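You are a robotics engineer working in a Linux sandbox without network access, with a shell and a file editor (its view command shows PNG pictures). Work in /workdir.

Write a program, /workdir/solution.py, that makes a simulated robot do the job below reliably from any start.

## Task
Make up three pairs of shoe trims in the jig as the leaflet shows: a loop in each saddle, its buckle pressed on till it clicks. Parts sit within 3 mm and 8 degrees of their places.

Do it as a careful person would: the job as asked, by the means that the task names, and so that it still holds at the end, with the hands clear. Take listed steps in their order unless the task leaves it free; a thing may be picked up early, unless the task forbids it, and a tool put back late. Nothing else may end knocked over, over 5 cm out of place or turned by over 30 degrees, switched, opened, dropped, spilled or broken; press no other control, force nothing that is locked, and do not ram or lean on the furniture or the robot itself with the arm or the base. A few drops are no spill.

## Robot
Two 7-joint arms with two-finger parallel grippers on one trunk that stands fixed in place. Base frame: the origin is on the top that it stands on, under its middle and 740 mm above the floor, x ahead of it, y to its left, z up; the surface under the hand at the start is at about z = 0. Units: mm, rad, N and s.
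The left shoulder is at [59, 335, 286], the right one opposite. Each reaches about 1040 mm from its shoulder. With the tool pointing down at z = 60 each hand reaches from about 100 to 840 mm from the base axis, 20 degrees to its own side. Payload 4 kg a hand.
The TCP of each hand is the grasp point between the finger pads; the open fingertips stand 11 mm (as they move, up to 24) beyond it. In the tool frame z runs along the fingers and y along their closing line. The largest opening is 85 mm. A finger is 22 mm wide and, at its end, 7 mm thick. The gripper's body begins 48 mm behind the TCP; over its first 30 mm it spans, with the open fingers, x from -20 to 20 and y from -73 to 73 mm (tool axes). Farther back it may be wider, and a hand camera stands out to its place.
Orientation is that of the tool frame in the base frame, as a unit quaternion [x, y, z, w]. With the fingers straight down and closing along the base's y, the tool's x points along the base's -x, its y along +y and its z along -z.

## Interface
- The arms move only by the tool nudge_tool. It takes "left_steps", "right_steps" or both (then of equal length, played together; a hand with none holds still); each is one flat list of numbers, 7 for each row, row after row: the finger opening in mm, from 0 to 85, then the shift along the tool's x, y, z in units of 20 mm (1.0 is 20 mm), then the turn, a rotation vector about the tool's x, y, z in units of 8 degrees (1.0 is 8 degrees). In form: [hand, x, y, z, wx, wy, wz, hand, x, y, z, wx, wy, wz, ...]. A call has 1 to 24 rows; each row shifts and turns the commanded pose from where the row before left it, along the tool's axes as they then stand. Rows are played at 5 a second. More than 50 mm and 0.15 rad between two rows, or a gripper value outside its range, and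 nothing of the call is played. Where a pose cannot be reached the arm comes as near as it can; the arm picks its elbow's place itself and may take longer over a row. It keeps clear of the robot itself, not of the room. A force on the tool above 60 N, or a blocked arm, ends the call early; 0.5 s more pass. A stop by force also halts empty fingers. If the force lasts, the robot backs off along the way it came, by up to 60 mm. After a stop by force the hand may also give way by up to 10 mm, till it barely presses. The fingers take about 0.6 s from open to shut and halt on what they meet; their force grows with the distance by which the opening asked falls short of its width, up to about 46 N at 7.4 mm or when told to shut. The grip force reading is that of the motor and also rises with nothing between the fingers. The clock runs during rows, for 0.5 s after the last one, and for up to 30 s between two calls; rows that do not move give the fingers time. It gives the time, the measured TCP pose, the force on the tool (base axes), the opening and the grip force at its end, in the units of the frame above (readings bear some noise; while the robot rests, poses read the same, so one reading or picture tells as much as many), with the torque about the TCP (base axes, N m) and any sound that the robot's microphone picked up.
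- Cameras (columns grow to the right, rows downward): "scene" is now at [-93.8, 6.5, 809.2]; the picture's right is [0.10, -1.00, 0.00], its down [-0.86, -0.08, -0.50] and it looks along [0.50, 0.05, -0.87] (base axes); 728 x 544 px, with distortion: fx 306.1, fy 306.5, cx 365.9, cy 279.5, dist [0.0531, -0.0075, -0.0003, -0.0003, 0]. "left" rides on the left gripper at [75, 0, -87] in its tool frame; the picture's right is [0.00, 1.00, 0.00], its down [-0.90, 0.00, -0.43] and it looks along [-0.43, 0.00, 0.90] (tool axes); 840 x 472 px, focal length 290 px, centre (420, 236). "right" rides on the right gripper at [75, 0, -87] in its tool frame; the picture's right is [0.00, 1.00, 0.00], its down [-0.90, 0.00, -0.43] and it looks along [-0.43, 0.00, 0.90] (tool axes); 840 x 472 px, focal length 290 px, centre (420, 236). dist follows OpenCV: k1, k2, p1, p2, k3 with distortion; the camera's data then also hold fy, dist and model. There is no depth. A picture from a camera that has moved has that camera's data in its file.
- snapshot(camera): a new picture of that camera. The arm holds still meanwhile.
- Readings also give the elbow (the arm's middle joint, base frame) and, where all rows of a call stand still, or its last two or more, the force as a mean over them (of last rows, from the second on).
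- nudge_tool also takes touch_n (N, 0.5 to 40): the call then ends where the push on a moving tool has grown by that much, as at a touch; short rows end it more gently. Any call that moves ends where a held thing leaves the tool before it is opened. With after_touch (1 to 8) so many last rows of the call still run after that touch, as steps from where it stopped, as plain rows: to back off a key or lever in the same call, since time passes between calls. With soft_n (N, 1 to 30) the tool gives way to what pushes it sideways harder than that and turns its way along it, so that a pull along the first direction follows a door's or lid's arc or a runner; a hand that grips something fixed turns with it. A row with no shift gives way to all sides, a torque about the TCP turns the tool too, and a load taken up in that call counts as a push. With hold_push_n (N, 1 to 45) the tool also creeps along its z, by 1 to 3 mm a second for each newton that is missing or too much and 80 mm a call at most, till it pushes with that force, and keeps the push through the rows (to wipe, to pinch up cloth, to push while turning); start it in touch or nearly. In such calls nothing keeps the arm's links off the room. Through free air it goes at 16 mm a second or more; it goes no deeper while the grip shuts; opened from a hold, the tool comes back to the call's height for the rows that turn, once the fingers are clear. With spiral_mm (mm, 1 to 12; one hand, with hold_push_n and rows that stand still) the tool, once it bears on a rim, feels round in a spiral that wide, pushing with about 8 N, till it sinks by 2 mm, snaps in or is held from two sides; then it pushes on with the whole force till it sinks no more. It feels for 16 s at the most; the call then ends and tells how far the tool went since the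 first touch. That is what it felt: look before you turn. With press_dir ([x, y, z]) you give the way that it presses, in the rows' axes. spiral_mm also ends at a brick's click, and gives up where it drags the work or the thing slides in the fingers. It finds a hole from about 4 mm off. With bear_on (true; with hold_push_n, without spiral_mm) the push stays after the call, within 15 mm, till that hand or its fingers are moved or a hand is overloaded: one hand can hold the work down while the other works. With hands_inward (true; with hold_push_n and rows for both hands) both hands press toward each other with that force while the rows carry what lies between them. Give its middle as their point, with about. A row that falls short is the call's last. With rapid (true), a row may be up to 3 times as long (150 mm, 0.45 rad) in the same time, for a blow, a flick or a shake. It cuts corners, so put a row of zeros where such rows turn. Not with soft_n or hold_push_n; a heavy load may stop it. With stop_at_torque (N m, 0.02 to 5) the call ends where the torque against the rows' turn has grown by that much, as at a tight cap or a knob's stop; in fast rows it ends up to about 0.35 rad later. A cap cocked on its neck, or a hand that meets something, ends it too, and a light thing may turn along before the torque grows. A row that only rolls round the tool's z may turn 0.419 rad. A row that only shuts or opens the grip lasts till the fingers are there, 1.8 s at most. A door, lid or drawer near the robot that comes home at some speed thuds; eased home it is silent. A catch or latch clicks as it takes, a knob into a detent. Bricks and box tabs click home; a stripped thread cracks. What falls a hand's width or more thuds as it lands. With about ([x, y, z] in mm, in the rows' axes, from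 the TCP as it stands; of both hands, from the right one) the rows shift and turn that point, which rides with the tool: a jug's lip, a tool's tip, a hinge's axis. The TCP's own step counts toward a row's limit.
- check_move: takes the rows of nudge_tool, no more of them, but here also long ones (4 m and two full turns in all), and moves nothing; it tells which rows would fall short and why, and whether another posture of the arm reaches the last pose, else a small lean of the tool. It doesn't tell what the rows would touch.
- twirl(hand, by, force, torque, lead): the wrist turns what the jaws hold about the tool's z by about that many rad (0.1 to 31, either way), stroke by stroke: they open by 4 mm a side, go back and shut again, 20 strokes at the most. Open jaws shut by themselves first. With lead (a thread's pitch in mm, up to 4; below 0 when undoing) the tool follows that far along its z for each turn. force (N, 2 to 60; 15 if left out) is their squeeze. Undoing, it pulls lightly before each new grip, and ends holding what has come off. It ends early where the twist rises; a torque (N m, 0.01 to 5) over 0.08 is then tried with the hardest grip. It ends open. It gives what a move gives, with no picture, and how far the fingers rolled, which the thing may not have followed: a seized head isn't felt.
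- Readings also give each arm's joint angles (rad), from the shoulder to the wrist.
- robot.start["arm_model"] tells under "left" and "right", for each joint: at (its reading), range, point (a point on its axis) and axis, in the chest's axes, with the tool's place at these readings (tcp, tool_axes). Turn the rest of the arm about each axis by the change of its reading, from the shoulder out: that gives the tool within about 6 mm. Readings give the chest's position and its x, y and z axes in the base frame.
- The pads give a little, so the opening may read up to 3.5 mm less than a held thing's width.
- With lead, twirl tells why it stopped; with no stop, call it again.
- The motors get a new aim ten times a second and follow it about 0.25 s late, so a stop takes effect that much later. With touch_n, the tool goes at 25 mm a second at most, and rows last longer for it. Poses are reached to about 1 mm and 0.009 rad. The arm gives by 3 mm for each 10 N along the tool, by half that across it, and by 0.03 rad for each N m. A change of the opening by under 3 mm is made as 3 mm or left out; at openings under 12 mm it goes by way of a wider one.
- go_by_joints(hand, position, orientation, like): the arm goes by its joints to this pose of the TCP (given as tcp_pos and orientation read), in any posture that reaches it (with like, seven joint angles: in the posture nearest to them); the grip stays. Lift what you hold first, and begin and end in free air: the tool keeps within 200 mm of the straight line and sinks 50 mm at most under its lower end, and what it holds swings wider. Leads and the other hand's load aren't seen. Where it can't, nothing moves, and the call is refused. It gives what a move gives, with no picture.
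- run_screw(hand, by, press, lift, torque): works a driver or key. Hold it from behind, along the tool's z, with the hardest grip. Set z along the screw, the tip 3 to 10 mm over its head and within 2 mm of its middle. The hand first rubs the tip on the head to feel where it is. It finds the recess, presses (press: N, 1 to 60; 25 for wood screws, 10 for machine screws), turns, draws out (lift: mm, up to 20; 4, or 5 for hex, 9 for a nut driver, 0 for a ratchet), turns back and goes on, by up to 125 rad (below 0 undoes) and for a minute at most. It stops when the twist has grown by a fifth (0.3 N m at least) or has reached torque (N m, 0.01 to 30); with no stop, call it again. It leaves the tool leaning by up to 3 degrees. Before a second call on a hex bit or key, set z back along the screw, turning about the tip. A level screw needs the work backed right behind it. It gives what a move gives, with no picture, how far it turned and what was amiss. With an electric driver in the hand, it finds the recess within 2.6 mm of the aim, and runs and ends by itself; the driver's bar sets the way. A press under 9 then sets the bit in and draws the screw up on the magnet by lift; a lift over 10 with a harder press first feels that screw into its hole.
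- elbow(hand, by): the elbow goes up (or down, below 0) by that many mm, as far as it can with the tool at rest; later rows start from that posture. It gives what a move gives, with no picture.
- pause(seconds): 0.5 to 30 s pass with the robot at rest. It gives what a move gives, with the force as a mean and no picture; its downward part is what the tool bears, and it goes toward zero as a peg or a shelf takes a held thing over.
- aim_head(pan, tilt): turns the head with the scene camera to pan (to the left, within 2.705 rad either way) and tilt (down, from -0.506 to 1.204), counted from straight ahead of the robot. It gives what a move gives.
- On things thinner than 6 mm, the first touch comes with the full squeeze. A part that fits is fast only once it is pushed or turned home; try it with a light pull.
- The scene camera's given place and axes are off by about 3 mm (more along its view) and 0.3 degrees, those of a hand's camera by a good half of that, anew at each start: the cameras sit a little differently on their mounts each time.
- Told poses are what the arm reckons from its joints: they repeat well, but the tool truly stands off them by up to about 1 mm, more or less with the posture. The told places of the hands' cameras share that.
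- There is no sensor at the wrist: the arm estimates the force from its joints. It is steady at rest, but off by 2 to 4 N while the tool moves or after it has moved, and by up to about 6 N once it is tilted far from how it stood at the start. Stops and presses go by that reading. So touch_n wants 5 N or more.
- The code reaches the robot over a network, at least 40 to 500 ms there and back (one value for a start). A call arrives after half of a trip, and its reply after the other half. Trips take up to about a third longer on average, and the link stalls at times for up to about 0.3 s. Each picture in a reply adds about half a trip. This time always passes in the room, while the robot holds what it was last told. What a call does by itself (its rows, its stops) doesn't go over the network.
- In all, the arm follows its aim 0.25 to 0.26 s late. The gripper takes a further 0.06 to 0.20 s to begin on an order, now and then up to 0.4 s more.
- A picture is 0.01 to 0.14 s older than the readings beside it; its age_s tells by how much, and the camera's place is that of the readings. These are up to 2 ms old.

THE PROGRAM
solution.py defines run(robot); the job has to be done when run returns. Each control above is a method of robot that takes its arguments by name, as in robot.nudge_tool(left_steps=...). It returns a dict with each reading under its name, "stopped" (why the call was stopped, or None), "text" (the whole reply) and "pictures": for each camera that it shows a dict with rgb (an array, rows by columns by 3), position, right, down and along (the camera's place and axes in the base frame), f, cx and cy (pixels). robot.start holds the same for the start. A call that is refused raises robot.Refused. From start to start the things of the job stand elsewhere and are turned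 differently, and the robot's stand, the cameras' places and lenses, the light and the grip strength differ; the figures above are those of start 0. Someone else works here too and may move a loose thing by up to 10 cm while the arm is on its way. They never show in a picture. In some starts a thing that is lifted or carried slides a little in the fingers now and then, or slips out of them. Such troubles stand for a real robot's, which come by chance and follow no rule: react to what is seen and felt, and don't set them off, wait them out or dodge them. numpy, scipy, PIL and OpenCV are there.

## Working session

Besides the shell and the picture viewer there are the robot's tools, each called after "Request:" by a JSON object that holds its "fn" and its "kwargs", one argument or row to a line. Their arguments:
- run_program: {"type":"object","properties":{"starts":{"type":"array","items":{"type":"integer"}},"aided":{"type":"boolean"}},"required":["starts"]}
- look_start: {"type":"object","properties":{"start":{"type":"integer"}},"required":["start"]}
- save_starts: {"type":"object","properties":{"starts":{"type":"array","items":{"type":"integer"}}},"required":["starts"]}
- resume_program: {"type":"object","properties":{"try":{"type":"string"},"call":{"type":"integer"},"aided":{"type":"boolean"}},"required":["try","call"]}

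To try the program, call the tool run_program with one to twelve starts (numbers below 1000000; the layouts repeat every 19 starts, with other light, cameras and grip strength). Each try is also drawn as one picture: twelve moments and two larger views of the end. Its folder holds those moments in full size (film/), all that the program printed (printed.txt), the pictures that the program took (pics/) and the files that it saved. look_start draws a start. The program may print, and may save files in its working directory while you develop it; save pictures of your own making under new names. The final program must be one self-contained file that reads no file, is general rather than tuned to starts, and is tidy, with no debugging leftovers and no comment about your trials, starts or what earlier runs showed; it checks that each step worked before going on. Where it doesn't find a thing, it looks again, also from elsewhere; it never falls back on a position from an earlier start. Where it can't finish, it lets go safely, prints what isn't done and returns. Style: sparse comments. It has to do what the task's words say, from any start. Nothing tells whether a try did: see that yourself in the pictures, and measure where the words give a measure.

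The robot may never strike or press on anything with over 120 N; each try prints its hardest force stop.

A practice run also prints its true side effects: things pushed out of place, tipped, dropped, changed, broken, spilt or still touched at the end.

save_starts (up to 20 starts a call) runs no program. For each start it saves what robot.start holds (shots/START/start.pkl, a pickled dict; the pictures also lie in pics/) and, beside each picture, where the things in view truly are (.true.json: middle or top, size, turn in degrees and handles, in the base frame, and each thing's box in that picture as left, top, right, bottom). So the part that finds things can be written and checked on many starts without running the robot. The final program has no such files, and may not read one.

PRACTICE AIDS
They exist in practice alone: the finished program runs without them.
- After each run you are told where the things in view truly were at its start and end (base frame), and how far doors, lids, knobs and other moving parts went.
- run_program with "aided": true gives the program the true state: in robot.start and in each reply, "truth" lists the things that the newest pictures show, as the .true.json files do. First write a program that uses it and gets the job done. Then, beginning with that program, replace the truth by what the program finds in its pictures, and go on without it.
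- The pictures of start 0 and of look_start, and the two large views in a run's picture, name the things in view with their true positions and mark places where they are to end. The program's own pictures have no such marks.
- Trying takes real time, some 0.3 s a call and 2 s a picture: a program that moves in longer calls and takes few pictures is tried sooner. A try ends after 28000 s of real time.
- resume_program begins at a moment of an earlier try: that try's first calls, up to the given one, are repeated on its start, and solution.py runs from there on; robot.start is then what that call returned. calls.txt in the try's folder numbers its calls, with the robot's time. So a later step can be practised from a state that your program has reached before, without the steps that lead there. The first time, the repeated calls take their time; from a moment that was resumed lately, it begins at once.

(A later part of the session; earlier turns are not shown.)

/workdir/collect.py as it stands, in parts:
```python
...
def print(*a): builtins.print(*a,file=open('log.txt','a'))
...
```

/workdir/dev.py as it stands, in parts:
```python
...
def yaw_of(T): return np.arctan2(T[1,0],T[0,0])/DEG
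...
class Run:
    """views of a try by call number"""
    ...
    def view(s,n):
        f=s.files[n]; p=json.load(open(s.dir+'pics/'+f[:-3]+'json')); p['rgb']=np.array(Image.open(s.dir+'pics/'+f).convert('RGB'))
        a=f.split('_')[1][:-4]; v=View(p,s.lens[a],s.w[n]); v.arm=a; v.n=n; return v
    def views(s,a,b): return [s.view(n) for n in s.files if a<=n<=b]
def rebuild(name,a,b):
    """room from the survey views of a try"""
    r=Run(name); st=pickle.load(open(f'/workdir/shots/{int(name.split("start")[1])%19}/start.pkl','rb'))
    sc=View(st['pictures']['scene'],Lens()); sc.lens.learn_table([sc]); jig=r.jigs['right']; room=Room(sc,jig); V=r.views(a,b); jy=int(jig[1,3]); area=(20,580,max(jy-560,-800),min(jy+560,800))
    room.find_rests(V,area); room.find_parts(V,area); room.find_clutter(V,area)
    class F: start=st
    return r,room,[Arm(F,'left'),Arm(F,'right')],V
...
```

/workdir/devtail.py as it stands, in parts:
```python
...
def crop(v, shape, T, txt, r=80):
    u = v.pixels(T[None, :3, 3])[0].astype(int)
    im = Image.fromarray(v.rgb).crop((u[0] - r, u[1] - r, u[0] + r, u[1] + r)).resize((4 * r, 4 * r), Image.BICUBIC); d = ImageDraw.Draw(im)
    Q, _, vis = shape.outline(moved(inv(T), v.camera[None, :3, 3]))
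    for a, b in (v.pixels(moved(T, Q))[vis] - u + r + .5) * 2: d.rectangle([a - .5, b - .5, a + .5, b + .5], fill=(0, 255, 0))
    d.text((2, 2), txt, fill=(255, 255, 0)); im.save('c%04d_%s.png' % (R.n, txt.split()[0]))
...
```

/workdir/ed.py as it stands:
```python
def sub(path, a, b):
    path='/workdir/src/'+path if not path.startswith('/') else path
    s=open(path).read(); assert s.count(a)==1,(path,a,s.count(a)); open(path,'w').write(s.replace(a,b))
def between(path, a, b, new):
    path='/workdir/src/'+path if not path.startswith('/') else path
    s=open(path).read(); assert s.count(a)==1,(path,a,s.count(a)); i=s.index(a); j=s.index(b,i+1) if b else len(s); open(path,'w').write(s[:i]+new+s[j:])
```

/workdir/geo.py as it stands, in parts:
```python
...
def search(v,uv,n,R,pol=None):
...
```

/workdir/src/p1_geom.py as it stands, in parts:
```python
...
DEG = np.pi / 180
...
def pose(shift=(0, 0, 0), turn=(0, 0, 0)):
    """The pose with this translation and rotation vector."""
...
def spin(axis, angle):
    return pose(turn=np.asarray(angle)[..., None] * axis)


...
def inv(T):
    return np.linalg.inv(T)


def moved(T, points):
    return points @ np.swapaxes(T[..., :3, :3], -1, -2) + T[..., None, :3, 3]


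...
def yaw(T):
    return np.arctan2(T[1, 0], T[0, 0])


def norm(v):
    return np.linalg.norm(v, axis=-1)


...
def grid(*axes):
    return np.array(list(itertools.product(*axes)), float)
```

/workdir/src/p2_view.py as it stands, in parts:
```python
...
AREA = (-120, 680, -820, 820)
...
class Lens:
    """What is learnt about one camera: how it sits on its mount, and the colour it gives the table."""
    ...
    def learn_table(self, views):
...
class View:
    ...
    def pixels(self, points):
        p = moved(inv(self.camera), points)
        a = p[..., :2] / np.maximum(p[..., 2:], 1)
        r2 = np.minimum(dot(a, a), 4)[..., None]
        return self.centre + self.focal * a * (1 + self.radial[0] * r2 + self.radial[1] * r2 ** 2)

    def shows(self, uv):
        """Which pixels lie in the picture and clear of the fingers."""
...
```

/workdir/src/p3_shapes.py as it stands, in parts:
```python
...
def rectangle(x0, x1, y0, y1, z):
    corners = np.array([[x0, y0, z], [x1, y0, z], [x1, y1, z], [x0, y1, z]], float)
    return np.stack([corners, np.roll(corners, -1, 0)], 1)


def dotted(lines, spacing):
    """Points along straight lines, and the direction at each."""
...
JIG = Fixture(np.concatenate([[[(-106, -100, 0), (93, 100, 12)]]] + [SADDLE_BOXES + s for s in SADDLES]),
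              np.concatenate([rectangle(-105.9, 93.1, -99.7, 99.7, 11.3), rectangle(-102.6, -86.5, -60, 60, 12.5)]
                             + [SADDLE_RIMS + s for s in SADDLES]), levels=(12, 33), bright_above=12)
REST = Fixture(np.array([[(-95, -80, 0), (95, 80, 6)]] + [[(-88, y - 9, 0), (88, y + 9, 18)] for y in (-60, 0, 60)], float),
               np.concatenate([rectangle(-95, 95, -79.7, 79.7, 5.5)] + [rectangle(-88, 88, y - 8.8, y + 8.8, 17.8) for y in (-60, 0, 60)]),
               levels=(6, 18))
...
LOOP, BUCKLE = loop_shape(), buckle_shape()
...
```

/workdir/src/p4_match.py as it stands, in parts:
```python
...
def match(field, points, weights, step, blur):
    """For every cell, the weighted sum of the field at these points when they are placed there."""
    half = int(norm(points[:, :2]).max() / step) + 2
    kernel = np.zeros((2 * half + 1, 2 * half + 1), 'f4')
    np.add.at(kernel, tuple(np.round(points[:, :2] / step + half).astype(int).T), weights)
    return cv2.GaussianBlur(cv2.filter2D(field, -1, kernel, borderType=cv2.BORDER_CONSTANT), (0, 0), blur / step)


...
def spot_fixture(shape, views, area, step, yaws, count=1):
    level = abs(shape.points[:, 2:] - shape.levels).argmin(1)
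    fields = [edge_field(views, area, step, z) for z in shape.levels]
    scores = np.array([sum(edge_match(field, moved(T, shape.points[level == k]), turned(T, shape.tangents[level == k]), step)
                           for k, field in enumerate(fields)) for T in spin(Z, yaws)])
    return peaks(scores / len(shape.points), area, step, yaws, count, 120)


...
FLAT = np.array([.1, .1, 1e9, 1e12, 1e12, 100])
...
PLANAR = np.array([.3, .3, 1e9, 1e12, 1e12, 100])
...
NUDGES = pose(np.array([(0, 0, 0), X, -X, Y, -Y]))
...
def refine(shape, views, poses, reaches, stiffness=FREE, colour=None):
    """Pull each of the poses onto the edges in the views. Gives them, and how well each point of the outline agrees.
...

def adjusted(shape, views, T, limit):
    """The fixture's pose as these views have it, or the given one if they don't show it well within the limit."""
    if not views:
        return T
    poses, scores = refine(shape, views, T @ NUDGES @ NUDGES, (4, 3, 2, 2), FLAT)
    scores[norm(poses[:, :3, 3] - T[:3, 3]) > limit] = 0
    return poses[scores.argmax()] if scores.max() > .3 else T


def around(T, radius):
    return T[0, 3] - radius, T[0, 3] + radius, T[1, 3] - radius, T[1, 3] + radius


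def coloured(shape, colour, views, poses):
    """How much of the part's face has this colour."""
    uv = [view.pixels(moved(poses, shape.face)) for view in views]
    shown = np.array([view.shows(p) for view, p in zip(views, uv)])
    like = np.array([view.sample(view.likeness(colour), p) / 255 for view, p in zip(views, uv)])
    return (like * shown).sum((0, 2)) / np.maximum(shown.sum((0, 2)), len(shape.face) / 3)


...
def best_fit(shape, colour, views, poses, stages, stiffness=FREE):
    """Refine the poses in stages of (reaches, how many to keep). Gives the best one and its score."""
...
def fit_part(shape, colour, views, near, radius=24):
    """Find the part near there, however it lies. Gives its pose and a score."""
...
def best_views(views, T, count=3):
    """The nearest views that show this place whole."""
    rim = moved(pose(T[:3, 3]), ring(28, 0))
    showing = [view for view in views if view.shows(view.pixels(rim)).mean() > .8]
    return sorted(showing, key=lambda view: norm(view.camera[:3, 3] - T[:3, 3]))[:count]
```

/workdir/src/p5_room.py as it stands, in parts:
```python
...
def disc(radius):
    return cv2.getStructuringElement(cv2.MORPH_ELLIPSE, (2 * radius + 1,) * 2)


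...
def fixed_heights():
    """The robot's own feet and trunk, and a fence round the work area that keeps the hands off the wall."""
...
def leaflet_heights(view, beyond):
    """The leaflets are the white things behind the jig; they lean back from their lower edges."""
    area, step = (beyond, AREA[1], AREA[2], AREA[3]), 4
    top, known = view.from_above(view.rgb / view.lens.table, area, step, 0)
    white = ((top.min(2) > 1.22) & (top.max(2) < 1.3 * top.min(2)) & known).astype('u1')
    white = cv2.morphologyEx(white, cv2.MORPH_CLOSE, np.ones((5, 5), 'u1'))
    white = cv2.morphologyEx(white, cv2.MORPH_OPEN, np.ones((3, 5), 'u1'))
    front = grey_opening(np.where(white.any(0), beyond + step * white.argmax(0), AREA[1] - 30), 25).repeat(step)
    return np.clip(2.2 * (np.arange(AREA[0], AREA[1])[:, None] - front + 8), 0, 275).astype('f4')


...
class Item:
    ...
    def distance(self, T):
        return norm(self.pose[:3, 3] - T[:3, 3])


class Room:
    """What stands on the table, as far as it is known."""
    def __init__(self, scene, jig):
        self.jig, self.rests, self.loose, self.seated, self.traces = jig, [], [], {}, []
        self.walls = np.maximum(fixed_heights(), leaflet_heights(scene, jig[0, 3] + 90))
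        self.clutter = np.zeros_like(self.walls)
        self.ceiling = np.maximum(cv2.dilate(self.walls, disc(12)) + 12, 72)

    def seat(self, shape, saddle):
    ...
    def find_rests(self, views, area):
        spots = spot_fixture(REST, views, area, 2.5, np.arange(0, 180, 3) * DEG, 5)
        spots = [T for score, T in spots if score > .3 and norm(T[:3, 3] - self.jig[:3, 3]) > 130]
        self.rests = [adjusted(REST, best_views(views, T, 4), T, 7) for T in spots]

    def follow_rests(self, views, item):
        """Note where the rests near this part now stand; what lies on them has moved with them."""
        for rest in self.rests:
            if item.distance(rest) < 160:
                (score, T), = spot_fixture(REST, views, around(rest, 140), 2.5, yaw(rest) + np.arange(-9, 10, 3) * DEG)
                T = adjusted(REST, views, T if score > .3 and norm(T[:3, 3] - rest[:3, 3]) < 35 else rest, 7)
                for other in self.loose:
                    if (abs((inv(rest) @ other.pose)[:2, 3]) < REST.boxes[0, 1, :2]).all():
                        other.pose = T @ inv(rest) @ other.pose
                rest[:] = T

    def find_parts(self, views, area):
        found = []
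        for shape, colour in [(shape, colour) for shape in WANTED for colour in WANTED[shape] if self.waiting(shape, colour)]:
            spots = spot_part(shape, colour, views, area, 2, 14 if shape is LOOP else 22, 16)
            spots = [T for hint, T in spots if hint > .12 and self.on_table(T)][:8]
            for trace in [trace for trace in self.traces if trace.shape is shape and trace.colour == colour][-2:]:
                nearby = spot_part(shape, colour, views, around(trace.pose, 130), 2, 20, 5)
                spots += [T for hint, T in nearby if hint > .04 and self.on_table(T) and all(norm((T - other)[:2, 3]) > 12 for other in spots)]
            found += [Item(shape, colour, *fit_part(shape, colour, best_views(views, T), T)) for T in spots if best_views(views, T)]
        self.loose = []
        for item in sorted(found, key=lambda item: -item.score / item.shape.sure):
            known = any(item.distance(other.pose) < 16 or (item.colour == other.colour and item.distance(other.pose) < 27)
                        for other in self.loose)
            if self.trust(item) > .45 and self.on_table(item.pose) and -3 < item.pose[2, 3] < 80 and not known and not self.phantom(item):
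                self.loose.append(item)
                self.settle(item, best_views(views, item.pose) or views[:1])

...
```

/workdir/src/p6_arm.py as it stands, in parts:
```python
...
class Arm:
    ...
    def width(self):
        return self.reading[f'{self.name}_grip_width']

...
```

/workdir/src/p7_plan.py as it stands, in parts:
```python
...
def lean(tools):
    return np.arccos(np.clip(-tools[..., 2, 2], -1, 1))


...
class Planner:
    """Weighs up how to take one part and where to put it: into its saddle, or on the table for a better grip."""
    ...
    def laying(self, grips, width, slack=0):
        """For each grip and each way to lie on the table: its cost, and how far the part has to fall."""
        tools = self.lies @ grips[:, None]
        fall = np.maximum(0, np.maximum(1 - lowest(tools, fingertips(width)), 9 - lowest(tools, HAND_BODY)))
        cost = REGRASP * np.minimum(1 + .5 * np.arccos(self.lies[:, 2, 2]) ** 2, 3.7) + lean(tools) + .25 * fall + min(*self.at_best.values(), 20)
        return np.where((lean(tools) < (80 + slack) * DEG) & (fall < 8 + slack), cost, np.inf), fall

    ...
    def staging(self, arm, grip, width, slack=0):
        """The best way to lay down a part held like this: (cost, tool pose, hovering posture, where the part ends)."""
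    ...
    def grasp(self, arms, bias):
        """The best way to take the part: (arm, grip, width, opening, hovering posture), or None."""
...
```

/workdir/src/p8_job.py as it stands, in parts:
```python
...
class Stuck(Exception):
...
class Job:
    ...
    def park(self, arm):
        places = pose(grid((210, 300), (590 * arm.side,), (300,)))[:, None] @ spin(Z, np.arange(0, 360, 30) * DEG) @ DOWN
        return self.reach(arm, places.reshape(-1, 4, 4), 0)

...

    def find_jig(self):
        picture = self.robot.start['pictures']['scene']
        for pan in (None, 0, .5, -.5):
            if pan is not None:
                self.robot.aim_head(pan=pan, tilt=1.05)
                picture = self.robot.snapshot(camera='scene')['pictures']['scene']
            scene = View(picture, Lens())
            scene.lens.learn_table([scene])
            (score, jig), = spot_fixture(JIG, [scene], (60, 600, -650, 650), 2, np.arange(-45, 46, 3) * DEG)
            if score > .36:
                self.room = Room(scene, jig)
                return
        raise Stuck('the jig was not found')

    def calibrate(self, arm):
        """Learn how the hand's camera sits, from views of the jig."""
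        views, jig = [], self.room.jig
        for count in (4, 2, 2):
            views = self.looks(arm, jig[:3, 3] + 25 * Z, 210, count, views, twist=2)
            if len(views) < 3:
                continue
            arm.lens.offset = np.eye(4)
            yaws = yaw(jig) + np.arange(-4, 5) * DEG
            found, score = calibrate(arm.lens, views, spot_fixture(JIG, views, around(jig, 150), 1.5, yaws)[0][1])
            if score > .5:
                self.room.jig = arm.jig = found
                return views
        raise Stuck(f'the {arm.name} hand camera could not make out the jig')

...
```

```bash
cd /workdir; ./lg 035_start77 164 262 60 230 | grep -v "held w"
```

```text
#164 t385 SURVEY 2 rests; silver b 0.74 [160 -58 20]; silver b 0.70 [252 -121 20]; red l 0.99 [442 381 6]; gold b 0.69 [247 -178 23]; gold b 0.67 [158 -117 23]; tan l 0.96 [207 237 8]; black b 0.59 [157 -177 23]; red l 0.83 [205 3
#164 t385 choose black loop [352.4 212.2 11.7] y-1.1 t152.8
 #169 inspect left 0.74 [352.6 213.1 11.9] y178.7 t151.5 err [-0.4 0.1 -0.1] -0.3 tilt 153
 #176 lower h -0.3 [352.6 206.7 25.4] y-91.8 t142.5 off [0.1 -0.3] F [3.1, -1.7, 3.7]
 #178 pick left w66 lean 37
 #182 lower h 2.9 [352.5 208.1 25.6] y-90.3 t153.2 off [-0.1 -0.4] F [1.4, -0.3, 2.9]
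 #184 FAIL put_back 1422 left [352.5 208.1 25.6] y-90.3 t153.2 at [353.9 207.7 95.5] w 73.6
 #184 laid [352.6 213.1 11.9] y178.7 t151.5
 #184 deliver False
#184 t446 choose black loop [352.6 213.1 11.9] y178.7 t151.5
 #190 inspect right 0.74 [352.3 209. 12.6] y0.2 t147.5 err [0.3 -2. -0.4] 0.2 tilt 149
 #195 FAIL pick 1384 right [352.6 201.2 27.2] y-90.7 t140.5 at [354.5 200.9 93.7] w 79.2
 #195 pick False
#195 t474 choose black loop [352.3 209. 12.6] y0.2 t147.5
 #201 inspect left 0.82 [351.9 210.5 12.4] y-179.7 t148.4 err [-0.1 -0.5 -0.6] 0.3 tilt 149
 #206 FAIL pick 1384 left [352. 206.8 24.6] y-90.0 t139.6 at [352.2 206.7 93.2] w 78.4
 #206 pick False
#206 t500 choose black loop [351.9 210.5 12.4] y-179.7 t148.4
 #210 inspect left 0.80 [351.5 210.6 12.4] y0.2 t148.5 err [-0.5 -0.4 -0.6] 0.2 tilt 149
 #217 inspect right 0.76 [352.4 208.9 12.6] y0.6 t147.4 err [0.4 -2.1 -0.4] 0.6 tilt 149
 #224 lower h 0.2 [352.5 205.1 24. ] y-89.8 t146.6 off [1.1 0.2] F [1.5, -1.9, -2.8]
 #226 pick right w66 lean 33
 #230 lower h 3.3 [354.4 206.6 24.2] y-89.2 t158.4 off [0.3 -0.1] F [0.6, -2.7, -2.1]
 #232 FAIL put_back 1422 right [354.4 206.6 24.2] y-89.2 t158.4 at [352.9 205.9 94.1] w 73.9
 #232 laid [352.4 208.9 12.6] y0.6 t147.4
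 #232 deliver False
#232 t559 choose black loop [352.4 208.9 12.6] y0.6 t147.4
 #238 inspect left 0.75 [355. 208.4 13. ] y0.3 t144.6 err [0. -0.6 0. ] 0.3 tilt 145
 #243 FAIL pick 1384 left [354.7 204.9 23.6] y-88.0 t137.3 at [352.6 204.9 94.3] w 78.4
 #243 pick False
#243 t580 choose black loop [355. 208.4 13. ] y0.3 t144.6
 #248 inspect left 0.80 [355. 208.2 13. ] y-0.1 t144.5 err [-0. -0.8 0. ] -0.1 tilt 145
 #253 FAIL pick 1384 left [354.9 206. 24.6] y-89.7 t143.5 at [353.9 205.9 93.3] w 78.4
 #253 pick False
#253 t599 choose black loop [355. 208.2 13. ] y-0.1 t144.5
 #257 inspect left 0.79 [354.8 208.3 13. ] y-0.0 t144.6 err [-0.2 -0.7 -0. ] -0.0 tilt 145
 #262 FAIL pick 1384 left [354.7 206.1 22.1] y-89.1 t137.4 at [353.8 205.8 93.9] w 78.4
 #262 pick False
#262 t616 choose black loop [354.8 208.3 13. ] y-0.0 t144.6
```

```bash
cd /workdir; cat > /tmp/a.py <<'E'
from dev import *
r,room,arms,V=rebuild('035_start59',1,42); print([(T[:3,3],yaw_of(T)) for T in room.rests])
it=min(room.loose,key=lambda i:norm(i.pose[:3,3]-[253,-378,22]))
for a,b in((200,203),(204,210),(220,224)):
    room.follow_rests(r.views(a,b),it); print([(T[:3,3],round(yaw_of(T),1)) for T in room.rests])
v=r.views(220,224)[0]; im=Image.fromarray(v.rgb); d=ImageDraw.Draw(im)
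for T in room.rests:
    for a,b in v.pixels(moved(T,REST.points)): d.rectangle([a-.5,b-.5,a+.5,b+.5],fill=(0,255,0))
r=Run('035_start77'); v=r.view(253); im2=Image.fromarray(v.rgb); d=ImageDraw.Draw(im2)
T=pose([355,208.2,13])@spin(X,-144.5*DEG)
for T in (T,pose([355,208.2,13])@spin(X,144.5*DEG)):
  t,s=best_fit(LOOP,'black',[v],T@NUDGES,(((4,3,2,2),1),),PLANAR); print(t[:3,3],s, v.shows(v.pixels(moved(T,LOOP.points))).mean())
for a,b in v.pixels(moved(T,LOOP.points)): d.rectangle([a-.5,b-.5,a+.5,b+.5],fill=(0,255,0))
Image.fromarray(np.vstack([np.array(im),np.array(im2)])).save('/tmp/a.png')
E
python /tmp/a.py; ./lg 035_start77 178 184 10 230
```

```text
[(array([318.11, 158.44,   0.  ]), np.float64(-0.0650896963736865)), (array([ 259.55, -304.75,    0.  ]), np.float64(30.657539712439842))]
[(array([318.11, 158.44,   0.  ]), np.float64(-0.1)), (array([ 269.3 , -319.68,   -0.  ]), np.float64(30.4))]
[(array([318.11, 158.44,   0.  ]), np.float64(-0.1)), (array([ 269.76, -317.76,   -0.  ]), np.float64(31.3))]
[(array([318.11, 158.44,   0.  ]), np.float64(-0.1)), (array([ 269.76, -320.26,    0.  ]), np.float64(31.3))]
[352.66 208.03  12.88] 0.019591709411895874 1.0
[355.1 208.9  12.5] 0.1389195908747227 1.0
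 #178 pick left w66 lean 37
 #179 held w60.5  [1.7 -0.3 14.5] pitch 124.7 roll 0.4 | was  [2.7 0.1 14.6] pitch 114.1 roll 0.0 err [0.5 -0.3 0.7] -1.8 tilt 153
 #182 lower h 2.9 [352.5 208.1 25.6] y-90.3 t153.2 off [-0.1 -0.4] F [1.4, -0.3, 2.9]
 #184 FAIL put_back 1422 left [352.5 208.1 25.6] y-90.3 t153.2 at [353.9 207.7 95.5] w 73.6
 #184 laid [352.6 213.1 11.9] y178.7 t151.5
 #184 deliver False
#184 t446 choose black loop [352.6 213.1 11.9] y178.7 t151.5
```

View /tmp/a.png

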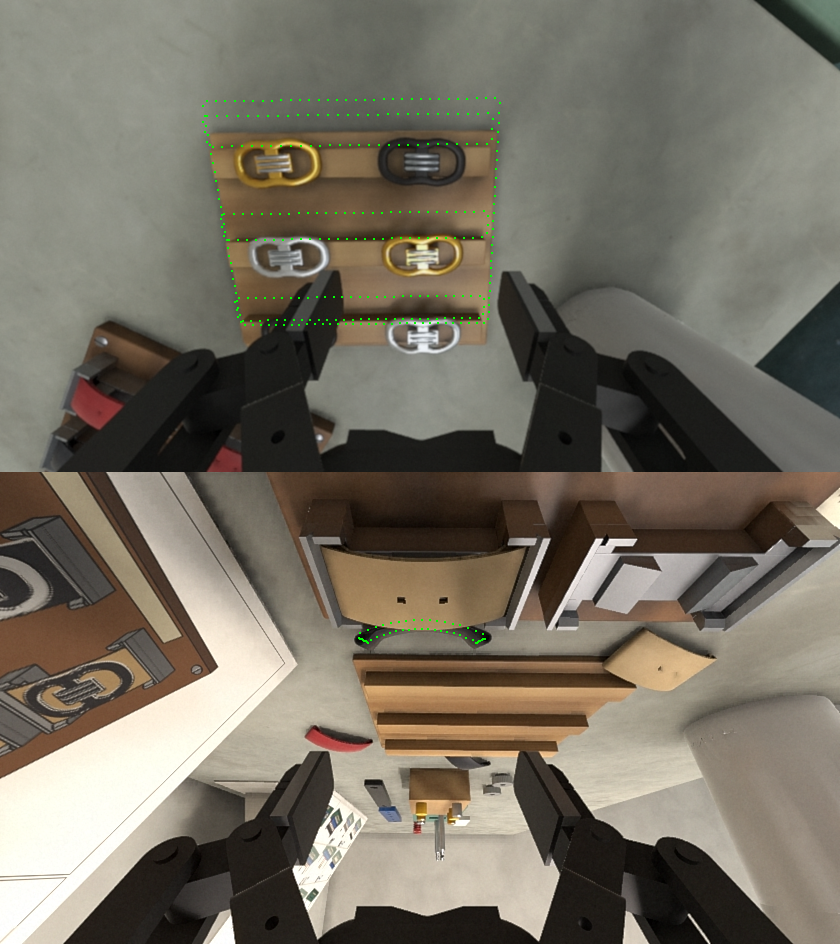

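```bash
cd /workdir; cat > /tmp/a.py <<'E'
from dev import *
import re
REST.face=dotted(rectangle(-89,89,-74,74,6),12)[0]
out=[]
for name in sys.argv[1:]:
    r,room,arms,V=rebuild(name,1,42); rests=[T.copy() for T in room.rests]
    L=[l for l in open(r.dir+'log.txt')]; prev=0; cnt=0
    for l in L:
        m=re.match(r'\s*#(\d+) (t\d+ choose|inspect)',l)
        if not m: continue
        n=int(m[1])
        if 'inspect' in l and 'False' not in l and cnt<16:
            vs=r.views(prev+1,n); p=np.array(re.search(r'\[([^]]*)\]',l)[1].split(),float)
            for rest in rests:
                if norm(p-rest[:3,3])<160 and len(vs)>1:
                    cnt+=1
                    (sc,spot),=spot_fixture(REST,vs,around(rest,140),2.5,yaw(rest)+np.arange(-9,10,3)*DEG)
                    st=np.array([rest,spot,rest@pose(18*Y),rest@pose(-18*Y)])
                    P,a=refine(REST,vs,st,(5,4,3,2,2),FLAT); c=coloured(REST,'table',vs,P)
                    print(name[-2:],n,'spot %.2f d%.0f'%(sc,norm((spot-rest)[:3,3])),'d',norm((P-rest)[:,:3,3]).round(),'agree',a,'table',c)
        prev=n
E
python /tmp/a.py 035_start59 035_start70 035_start61 | cut -c1-150
```

```text
59 95 spot 0.67 d3 d [ 1.  1. 17. 18.] agree [0.64 0.64 0.36 0.36] table [0.   0.   0.29 0.3 ]
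59 120 spot 0.28 d3 d [ 2.  2. 19. 16.] agree [0.64 0.64 0.35 0.37] table [0.   0.   0.09 0.09]
59 145 spot 0.69 d0 d [ 1.  1. 18. 17.] agree [0.67 0.67 0.31 0.31] table [0.   0.   0.22 0.35]
59 171 spot 0.71 d3 d [ 2.  2. 18. 17.] agree [0.69 0.69 0.41 0.32] table [0.   0.   0.45 0.07]
59 203 spot 0.53 d17 d [ 1. 18. 17. 18.] agree [0.66 0.43 0.44 0.43] table [0.   0.34 0.2  0.34]
59 210 spot 0.40 d18 d [ 2. 17. 19. 17.] agree [0.56 0.29 0.32 0.28] table [0.   0.4  0.26 0.4 ]
59 224 spot 0.44 d18 d [ 2. 17. 18. 17.] agree [0.56 0.3  0.28 0.29] table [0.   0.37 0.29 0.36]
59 239 spot 0.43 d18 d [ 2. 17. 18. 17.] agree [0.57 0.31 0.3  0.31] table [0.   0.35 0.29 0.35]
59 253 spot 0.43 d18 d [ 2. 17. 18. 17.] agree [0.56 0.29 0.29 0.29] table [0.   0.35 0.28 0.35]
59 266 spot 0.43 d0 d [ 2.  2. 19. 17.] agree [0.56 0.56 0.29 0.29] table [0.   0.   0.3  0.41]
59 272 spot 0.52 d17 d [ 1. 18. 17. 18.] agree [0.65 0.42 0.44 0.42] table [0.   0.34 0.2  0.34]
59 309 spot 0.53 d2 d [ 3.  3. 19. 17.] agree [0.64 0.64 0.36 0.25] table [0.01 0.01 0.34 0.27]
59 346 spot 0.50 d4 d [ 2.  2. 18. 17.] agree [0.64 0.64 0.3  0.33] table [0.   0.   0.15 0.21]
59 390 spot 0.41 d0 d [ 1.  1. 17. 18.] agree [0.54 0.54 0.31 0.27] table [0.01 0.01 0.02 0.52]
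59 425 spot 0.60 d0 d [ 1.  1. 18. 17.] agree [0.74 0.74 0.44 0.46] table [0.   0.   0.33 0.26]
59 482 spot 0.61 d0 d [ 1.  1. 18. 17.] agree [0.66 0.66 0.35 0.37] table [0.   0.   0.33 0.25]
70 65 spot 0.20 d43 d [ 1. 43. 17. 18.] agree [0.65 0.22 0.27 0.35] table [0.   0.67 0.   0.65]
70 90 spot 0.50 d17 d [ 2. 18. 17. 18.] agree [0.66 0.38 0.38 0.4 ] table [0.   0.51 0.16 0.51]
70 134 spot 0.22 d29 d [ 1. 30. 18. 17.] agree [0.76 0.39 0.53 0.51] table [0.   0.38 0.07 0.33]
70 154 spot 0.48 d3 d [ 2.  2. 17. 18.] agree [0.72 0.72 0.36 0.41] table [0.   0.   0.25 0.44]
70 200 spot 0.61 d3 d [ 2.  2. 17. 18.] agree [0.73 0.73 0.4  0.47] table [0.   0.   0.11 0.35]
70 219 spot 0.38 d3 d [ 2.  2. 16. 19.] agree [0.82 0.81 0.5  0.48] table [0.   0.   0.14 0.41]
70 484 spot 0.44 d0 d [ 1.  1. 18. 17.] agree [0.65 0.65 0.35 0.43] table [0.   0.   0.42 0.14]
70 530 spot 0.45 d18 d [ 2. 18. 17. 18.] agree [0.67 0.36 0.44 0.37] table [0.01 0.4  0.12 0.4 ]
70 578 spot 0.61 d0 d [ 0.  0. 18. 17.] agree [0.81 0.81 0.48 0.49] table [0.01 0.01 0.28 0.17]
70 592 spot 0.46 d0 d [ 1.  1. 18. 17.] agree [0.82 0.82 0.47 0.48] table [0.02 0.02 0.49 0.15]
70 627 spot 0.45 d0 d [ 1.  1. 18. 17.] agree [0.68 0.68 0.37 0.36] table [0.01 0.01 0.2  0.45]
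70 647 spot 0.62 d0 d [ 1.  1. 18. 17.] agree [0.69 0.69 0.39 0.39] table [0.   0.   0.28 0.21]
70 666 spot 0.52 d32 d [ 0. 30. 18. 18.] agree [0.21 0.73 0.15 0.17] table [0.08 0.01 0.14 0.14]
70 706 spot 0.40 d32 d [ 0. 30. 17. 18.] agree [0.16 0.73 0.14 0.16] table [0.18 0.   0.31 0.11]
70 751 spot 0.54 d32 d [ 1. 31. 18. 18.] agree [0.14 0.76 0.18 0.15] table [0.27 0.   0.24 0.22]
70 791 spot 0.62 d31 d [ 1. 30. 18. 18.] agree [0.14 0.75 0.15 0.13] table [0.33 0.   0.22 0.42]
61 45 spot 0.54 d0 d [ 1.  1. 17. 18.] agree [0.69 0.69 0.42 0.41] table [0.   0.   0.17 0.23]
61 69 spot 0.42 d4 d [ 2.  2. 19. 16.] agree [0.65 0.65 0.37 0.37] table [0.   0.   0.33 0.09]
61 115 spot 0.43 d4 d [ 2.  4. 20. 18.] agree [0.32 0.69 0.46 0.26] table [0.   0.   0.02 0.42]
61 138 spot 0.67 d5 d [ 3.  4. 19. 16.] agree [0.76 0.77 0.34 0.3 ] table [0.   0.   0.21 0.25]
61 236 spot 0.52 d4 d [ 2.  3. 20. 17.] agree [0.71 0.81 0.43 0.34] table [0.   0.   0.41 0.1 ]
61 271 spot 0.46 d3 d [ 2.  2. 17. 19.] agree [0.59 0.61 0.25 0.34] table [0.01 0.01 0.32 0.26]
61 305 spot 0.53 d3 d [ 1.  1. 16. 19.] agree [0.59 0.59 0.31 0.33] table [0.05 0.05 0.42 0.22]
61 342 spot 0.56 d0 d [ 1.  1. 18. 17.] agree [0.66 0.66 0.37 0.35] table [0.   0.   0.17 0.15]
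61 387 spot 0.58 d0 d [ 1.  1. 18. 17.] agree [0.72 0.72 0.38 0.45] table [0.   0.   0.28 0.28]
61 413 spot 0.61 d0 d [ 1.  1. 17. 18.] agree [0.59 0.59 0.33 0.33] table [0.   0.   0.38 0.24]
61 433 spot 0.52 d0 d [ 1.  1. 18. 17.] agree [0.57 0.57 0.37 0.36] table [0.   0.   0.02 0.45]
61 477 spot 0.36 d0 d [ 0.  0. 18. 17.] agree [0.76 0.76 0.36 0.35] table [0.  0.  0.  0.6]
61 514 spot 0.56 d0 d [ 0.  0. 18. 17.] agree [0.7  0.7  0.39 0.36] table [0.   0.   0.14 0.46]
```

```bash
cd /workdir; cat > /tmp/a.py <<'E'
from dev import *
im=Image.new('RGB',(1260,840))
for j,(name,a,b,p) in enumerate((('035_start77',828,860,[431,72,12]),('035_start70',1151,1190,[278,-380,35]))):
  r=Run(name); V=r.views(a,b); T=pose(p); vs=best_views(V,T,12); vs=[vs[0],vs[len(vs)//2],vs[-1]]
  for k,v in enumerate(vs):
    u=v.pixels(T[None,:3,3])[0].astype(int); R=105
    c=Image.fromarray(v.rgb).crop((u[0]-R,u[1]-R,u[0]+R,u[1]+R)).resize((420,420),Image.BICUBIC); ImageDraw.Draw(c).text((2,2),str(v.n)); im.paste(c,(k*420,j*420))
  t,s=fit_part(BUCKLE,'gold',vs,T); print(s,t)
im.save('/tmp/a.png')
E
python /tmp/a.py; awk '$1>=647 && $1<=656' runs/035_start70/all.txt | cut -c1-150
```

```text
0.6202581227792052 [[  0.02  -0.57  -0.82 431.4 ]
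 [  1.     0.03  -0.    71.4 ]
 [  0.03  -0.82   0.57  10.3 ]
 [  0.     0.     0.     1.  ]]
0.24705320025111746 [[  -0.13   -0.97    0.19  272.47]
 [   0.97   -0.09    0.21 -370.29]
 [  -0.19    0.21    0.96   23.49]
 [   0.      0.      0.      1.  ]]
648 nudge r [256.1, -554.3, 111.3] F [-2.2, -1.4, 0.2] w 0.0 37.5 0.0   
649 go_by r [210.0, -551.0, 99.9] F [-1.6, -1.4, 0.2] w 0.0 37.6    
651 nudge r [209.7, -550.7, 47.0] F [-1.8, -0.8, 0.6] w 0.0 37.6 0.0 {'touch_n': 15}  
652 nudge r [209.4, -550.6, 30.6] F [-1.8, -0.8, 1.1] w 0.0 37.7 0.0 {'touch_n': 6}  
654 nudge r [310.9, -587.2, 32.5] F [-4.9, -0.2, 3.8] w 0.0 37.3 0.0 {'touch_n': 12}  
655 nudge r [306.4, -586.7, 30.2] F [-2.3, -2.0, 0.9] w 0.0 36.8 0.0   
656 nudge r [306.4, -585.7, 100.9] F [-1.8, -1.9, -1.0] w 0.0 37.4 0.0   
```

View /tmp/a.png

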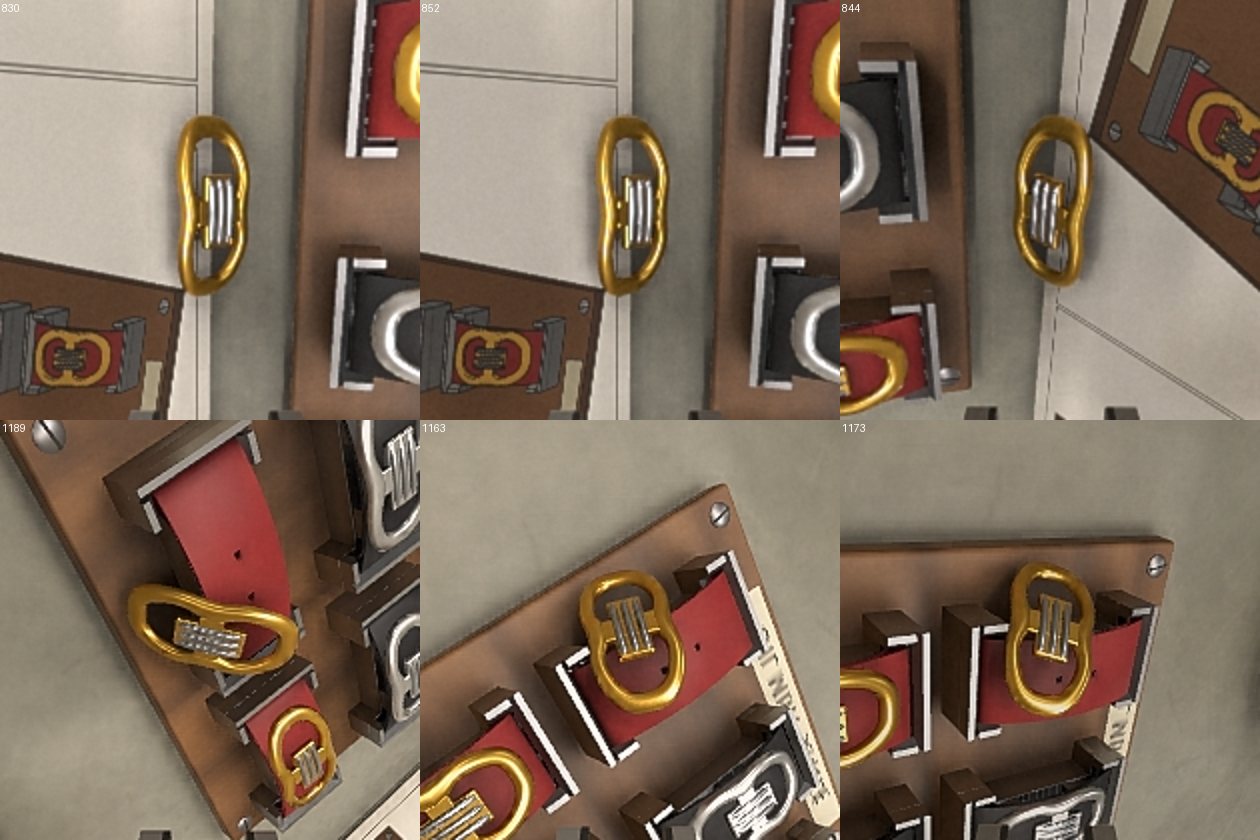

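```bash
cd /workdir; python - <<'E'
from ed import *
# leaflets
sub('p5_room.py',"cv2.MORPH_OPEN, np.ones((3, 5), 'u1'))","cv2.MORPH_OPEN, np.ones((3, 13), 'u1'))")
sub('p5_room.py','''    return np.clip(2.2 * (np.arange(AREA[0], AREA[1])[:, None] - front + 8), 0, 275).astype('f4')''',
'''    return np.interp(np.arange(AREA[0], AREA[1])[:, None] - front, (-1, 12, 117), (0, 44, 275)).astype('f4')''')
sub('p5_room.py','''        self.walls = np.maximum(fixed_heights(), leaflet_heights(scene, jig[0, 3] + 90))
        self.clutter = np.zeros_like(self.walls)
        self.ceiling = np.maximum(cv2.dilate(self.walls, disc(12)) + 12, 72)
''','''        self.find_walls(scene)
        self.clutter = np.zeros_like(self.walls)

    def find_walls(self, scene):
        """Note the tall things, and the height above which a hand may travel freely."""
        self.walls = np.maximum(fixed_heights(), leaflet_heights(scene, self.jig[0, 3] + 90))
        self.ceiling = np.maximum(cv2.dilate(self.walls, disc(12)) + 12, 72)
''')
between('p8_job.py','    def find_jig(self):','    def calibrate(self, arm):','''    def scene(self, pan=None):
        if pan is not None:
            self.robot.aim_head(pan=pan, tilt=1.05)
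        view = View(self.robot.snapshot(camera='scene')['pictures']['scene'], Lens())
        view.lens.learn_table([view])
        return view

    def find_jig(self):
        for pan in (None, 0, .5, -.5):
            scene = self.scene(pan)
            (score, jig), = spot_fixture(JIG, [scene], (60, 600, -650, 650), 2, np.arange(-45, 46, 3) * DEG)
            if score > .36:
                self.room = Room(scene, jig)
                # The white arms look like leaflets, so look again with them out of the way.
                if all([self.park(arm) for arm in self.arms]):
                    self.room.find_walls(self.scene(0))
                return
        raise Stuck('the jig was not found')

''')
# rests
between('p4_match.py','def adjusted(','def around(','''def adjusted(jig, views):
    """The jig's pose as these views have it, or the given one if they don't show it well."""
    poses, scores = refine(JIG, views, jig @ NUDGES @ NUDGES, (4, 3, 2, 2), FLAT)
    scores[norm(poses[:, :3, 3] - jig[:3, 3]) > 2.5] = 0
    return poses[scores.argmax()] if scores.max() > .3 else jig


def fit_rest(views, guesses):
    """The rest's pose and a score. Its rails also fit fairly well when they are off by their own width."""
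    starts = np.array(guesses)[:, None] @ pose(grid((0, 3, -3), (0, 3, -3, 18, -18), (0,)))
    poses, scores = refine(REST, views, starts.reshape(-1, 4, 4), (4, 3, 2, 2), FLAT)
    return poses[scores.argmax()], scores.max()


''')
import re
s=open('/workdir/src/p8_job.py').read()
s=re.sub(r'adjusted\(JIG, (\S+), (\S+\.jig), 2\.5\)',r'adjusted(\2, \1)',s); open('/workdir/src/p8_job.py','w').write(s)
sub('p5_room.py','''        self.rests = [adjusted(REST, best_views(views, T, 4), T, 7) for T in spots]''','''        self.rests = [fit_rest(best_views(views, T, 4) or views, [T])[0] for T in spots]''')
between('p5_room.py','''            if item.distance(rest) < 160:''','    def find_parts','''            if item.distance(rest) > 160:
                continue
            (_, spot), = spot_fixture(REST, views, around(rest, 140), 2.5, yaw(rest) + np.arange(-9, 10, 3) * DEG)
            T, score = fit_rest(views, [rest, spot])
            if score > .45:
                for other in self.loose:
                    if (abs((inv(rest) @ other.pose)[:2, 3]) < REST.boxes[0, 1, :2]).all():
                        other.pose = T @ inv(rest) @ other.pose
                rest[:] = T

''')
E
grep -n "adjusted" src/*.py; cat > /tmp/a.py <<'E'
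from dev import *
r,room,arms,V=rebuild('035_start77',129,164); print([(T[:3,3],yaw_of(T)) for T in room.rests])
it=min(room.loose,key=lambda i:norm(i.pose[:3,3]-[352,212,12])); print(it.pose)
P=Planner(room,arms,it,4,[]); p=P.grasp(arms[:1],lambda a:0); G=p[1]; print(inv(G)[:3,3], np.degrees(np.arctan2(inv(G)[0,2],-inv(G)[2,2])),p[2])
for d in (0,5,10.6,15):
  I=inv(G); I2=pose(I[:3,3]+[-1*d/10,0,0])@spin(Y,-d*DEG)@pose(-I[:3,3])@I; G2=inv(I2)
  c,f=P.laying(G2[None],65.6,5); print(np.degrees(np.arctan2(I2[0,2],-I2[2,2])),c,f,lean(P.lies@G2)/DEG); print(P.staging(arms[0],G2,65.6,5)[0])
E
python /tmp/a.py
```

```text
src/p4_match.py:172:def adjusted(jig, views):
src/p8_job.py:152:        self.room.jig = adjusted(arm.jig, views)
src/p8_job.py:163:                self.room.jig = adjusted(self.active.jig, views)
src/p8_job.py:317:        self.room.jig = adjusted(arm.jig, [view])
[(array([304.92, 320.3 ,   0.  ]), np.float64(-0.15178353928424398)), (array([ 203.31, -117.39,    0.  ]), np.float64(-0.9221685511916401))]
[[ -1.     0.01  -0.03 352.07]
 [  0.02   0.9   -0.43 212.52]
 [  0.02  -0.43  -0.9   11.72]
 [  0.     0.     0.     1.  ]]
[ 3.11 -0.   17.67] 114.00000000000001 65.6
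114.00000000000001 [[inf inf inf inf 9.6 inf inf inf inf inf inf inf]] [[182.96 278.26  55.83 323.1    5.24 155.51 155.51 113.44 113.44  85.65  85.65  43.46]] [114.   139.    89.   164.    64.   111.63 111.63 105.16 105.16 101.01 101.01  66.  ]
11.413492263086017
119.00000000000003 [[inf inf inf inf inf inf inf inf inf inf inf inf]] [[206.12 292.27  70.77 325.34  14.68 176.99 176.99 128.68 128.68  96.78  96.78  32.39]] [119.   144.    94.   169.    69.   116.06 116.06 108.16 108.16 103.16 103.16  61.  ]
inf
124.60000000000001 [[inf inf inf inf inf inf inf inf inf inf inf inf]] [[230.26 305.38 101.42 324.96  25.03 199.52 199.52 144.66 144.66 108.45 108.45  19.89]] [124.6  149.6   99.6  174.6   74.6  120.97 120.97 111.41 111.41 105.46 105.46  55.4 ]
inf
129.00000000000003 [[  inf   inf   inf   inf   inf   inf   inf   inf   inf   inf   inf 22.13]] [[247.76 313.69 124.84 322.52  32.93 215.97 215.97 156.32 156.32 117.   117.     9.91]] [129.   154.   104.   179.    79.   124.78 124.78 113.86 113.86 107.18 107.18  51.  ]
25.16850164461107
```

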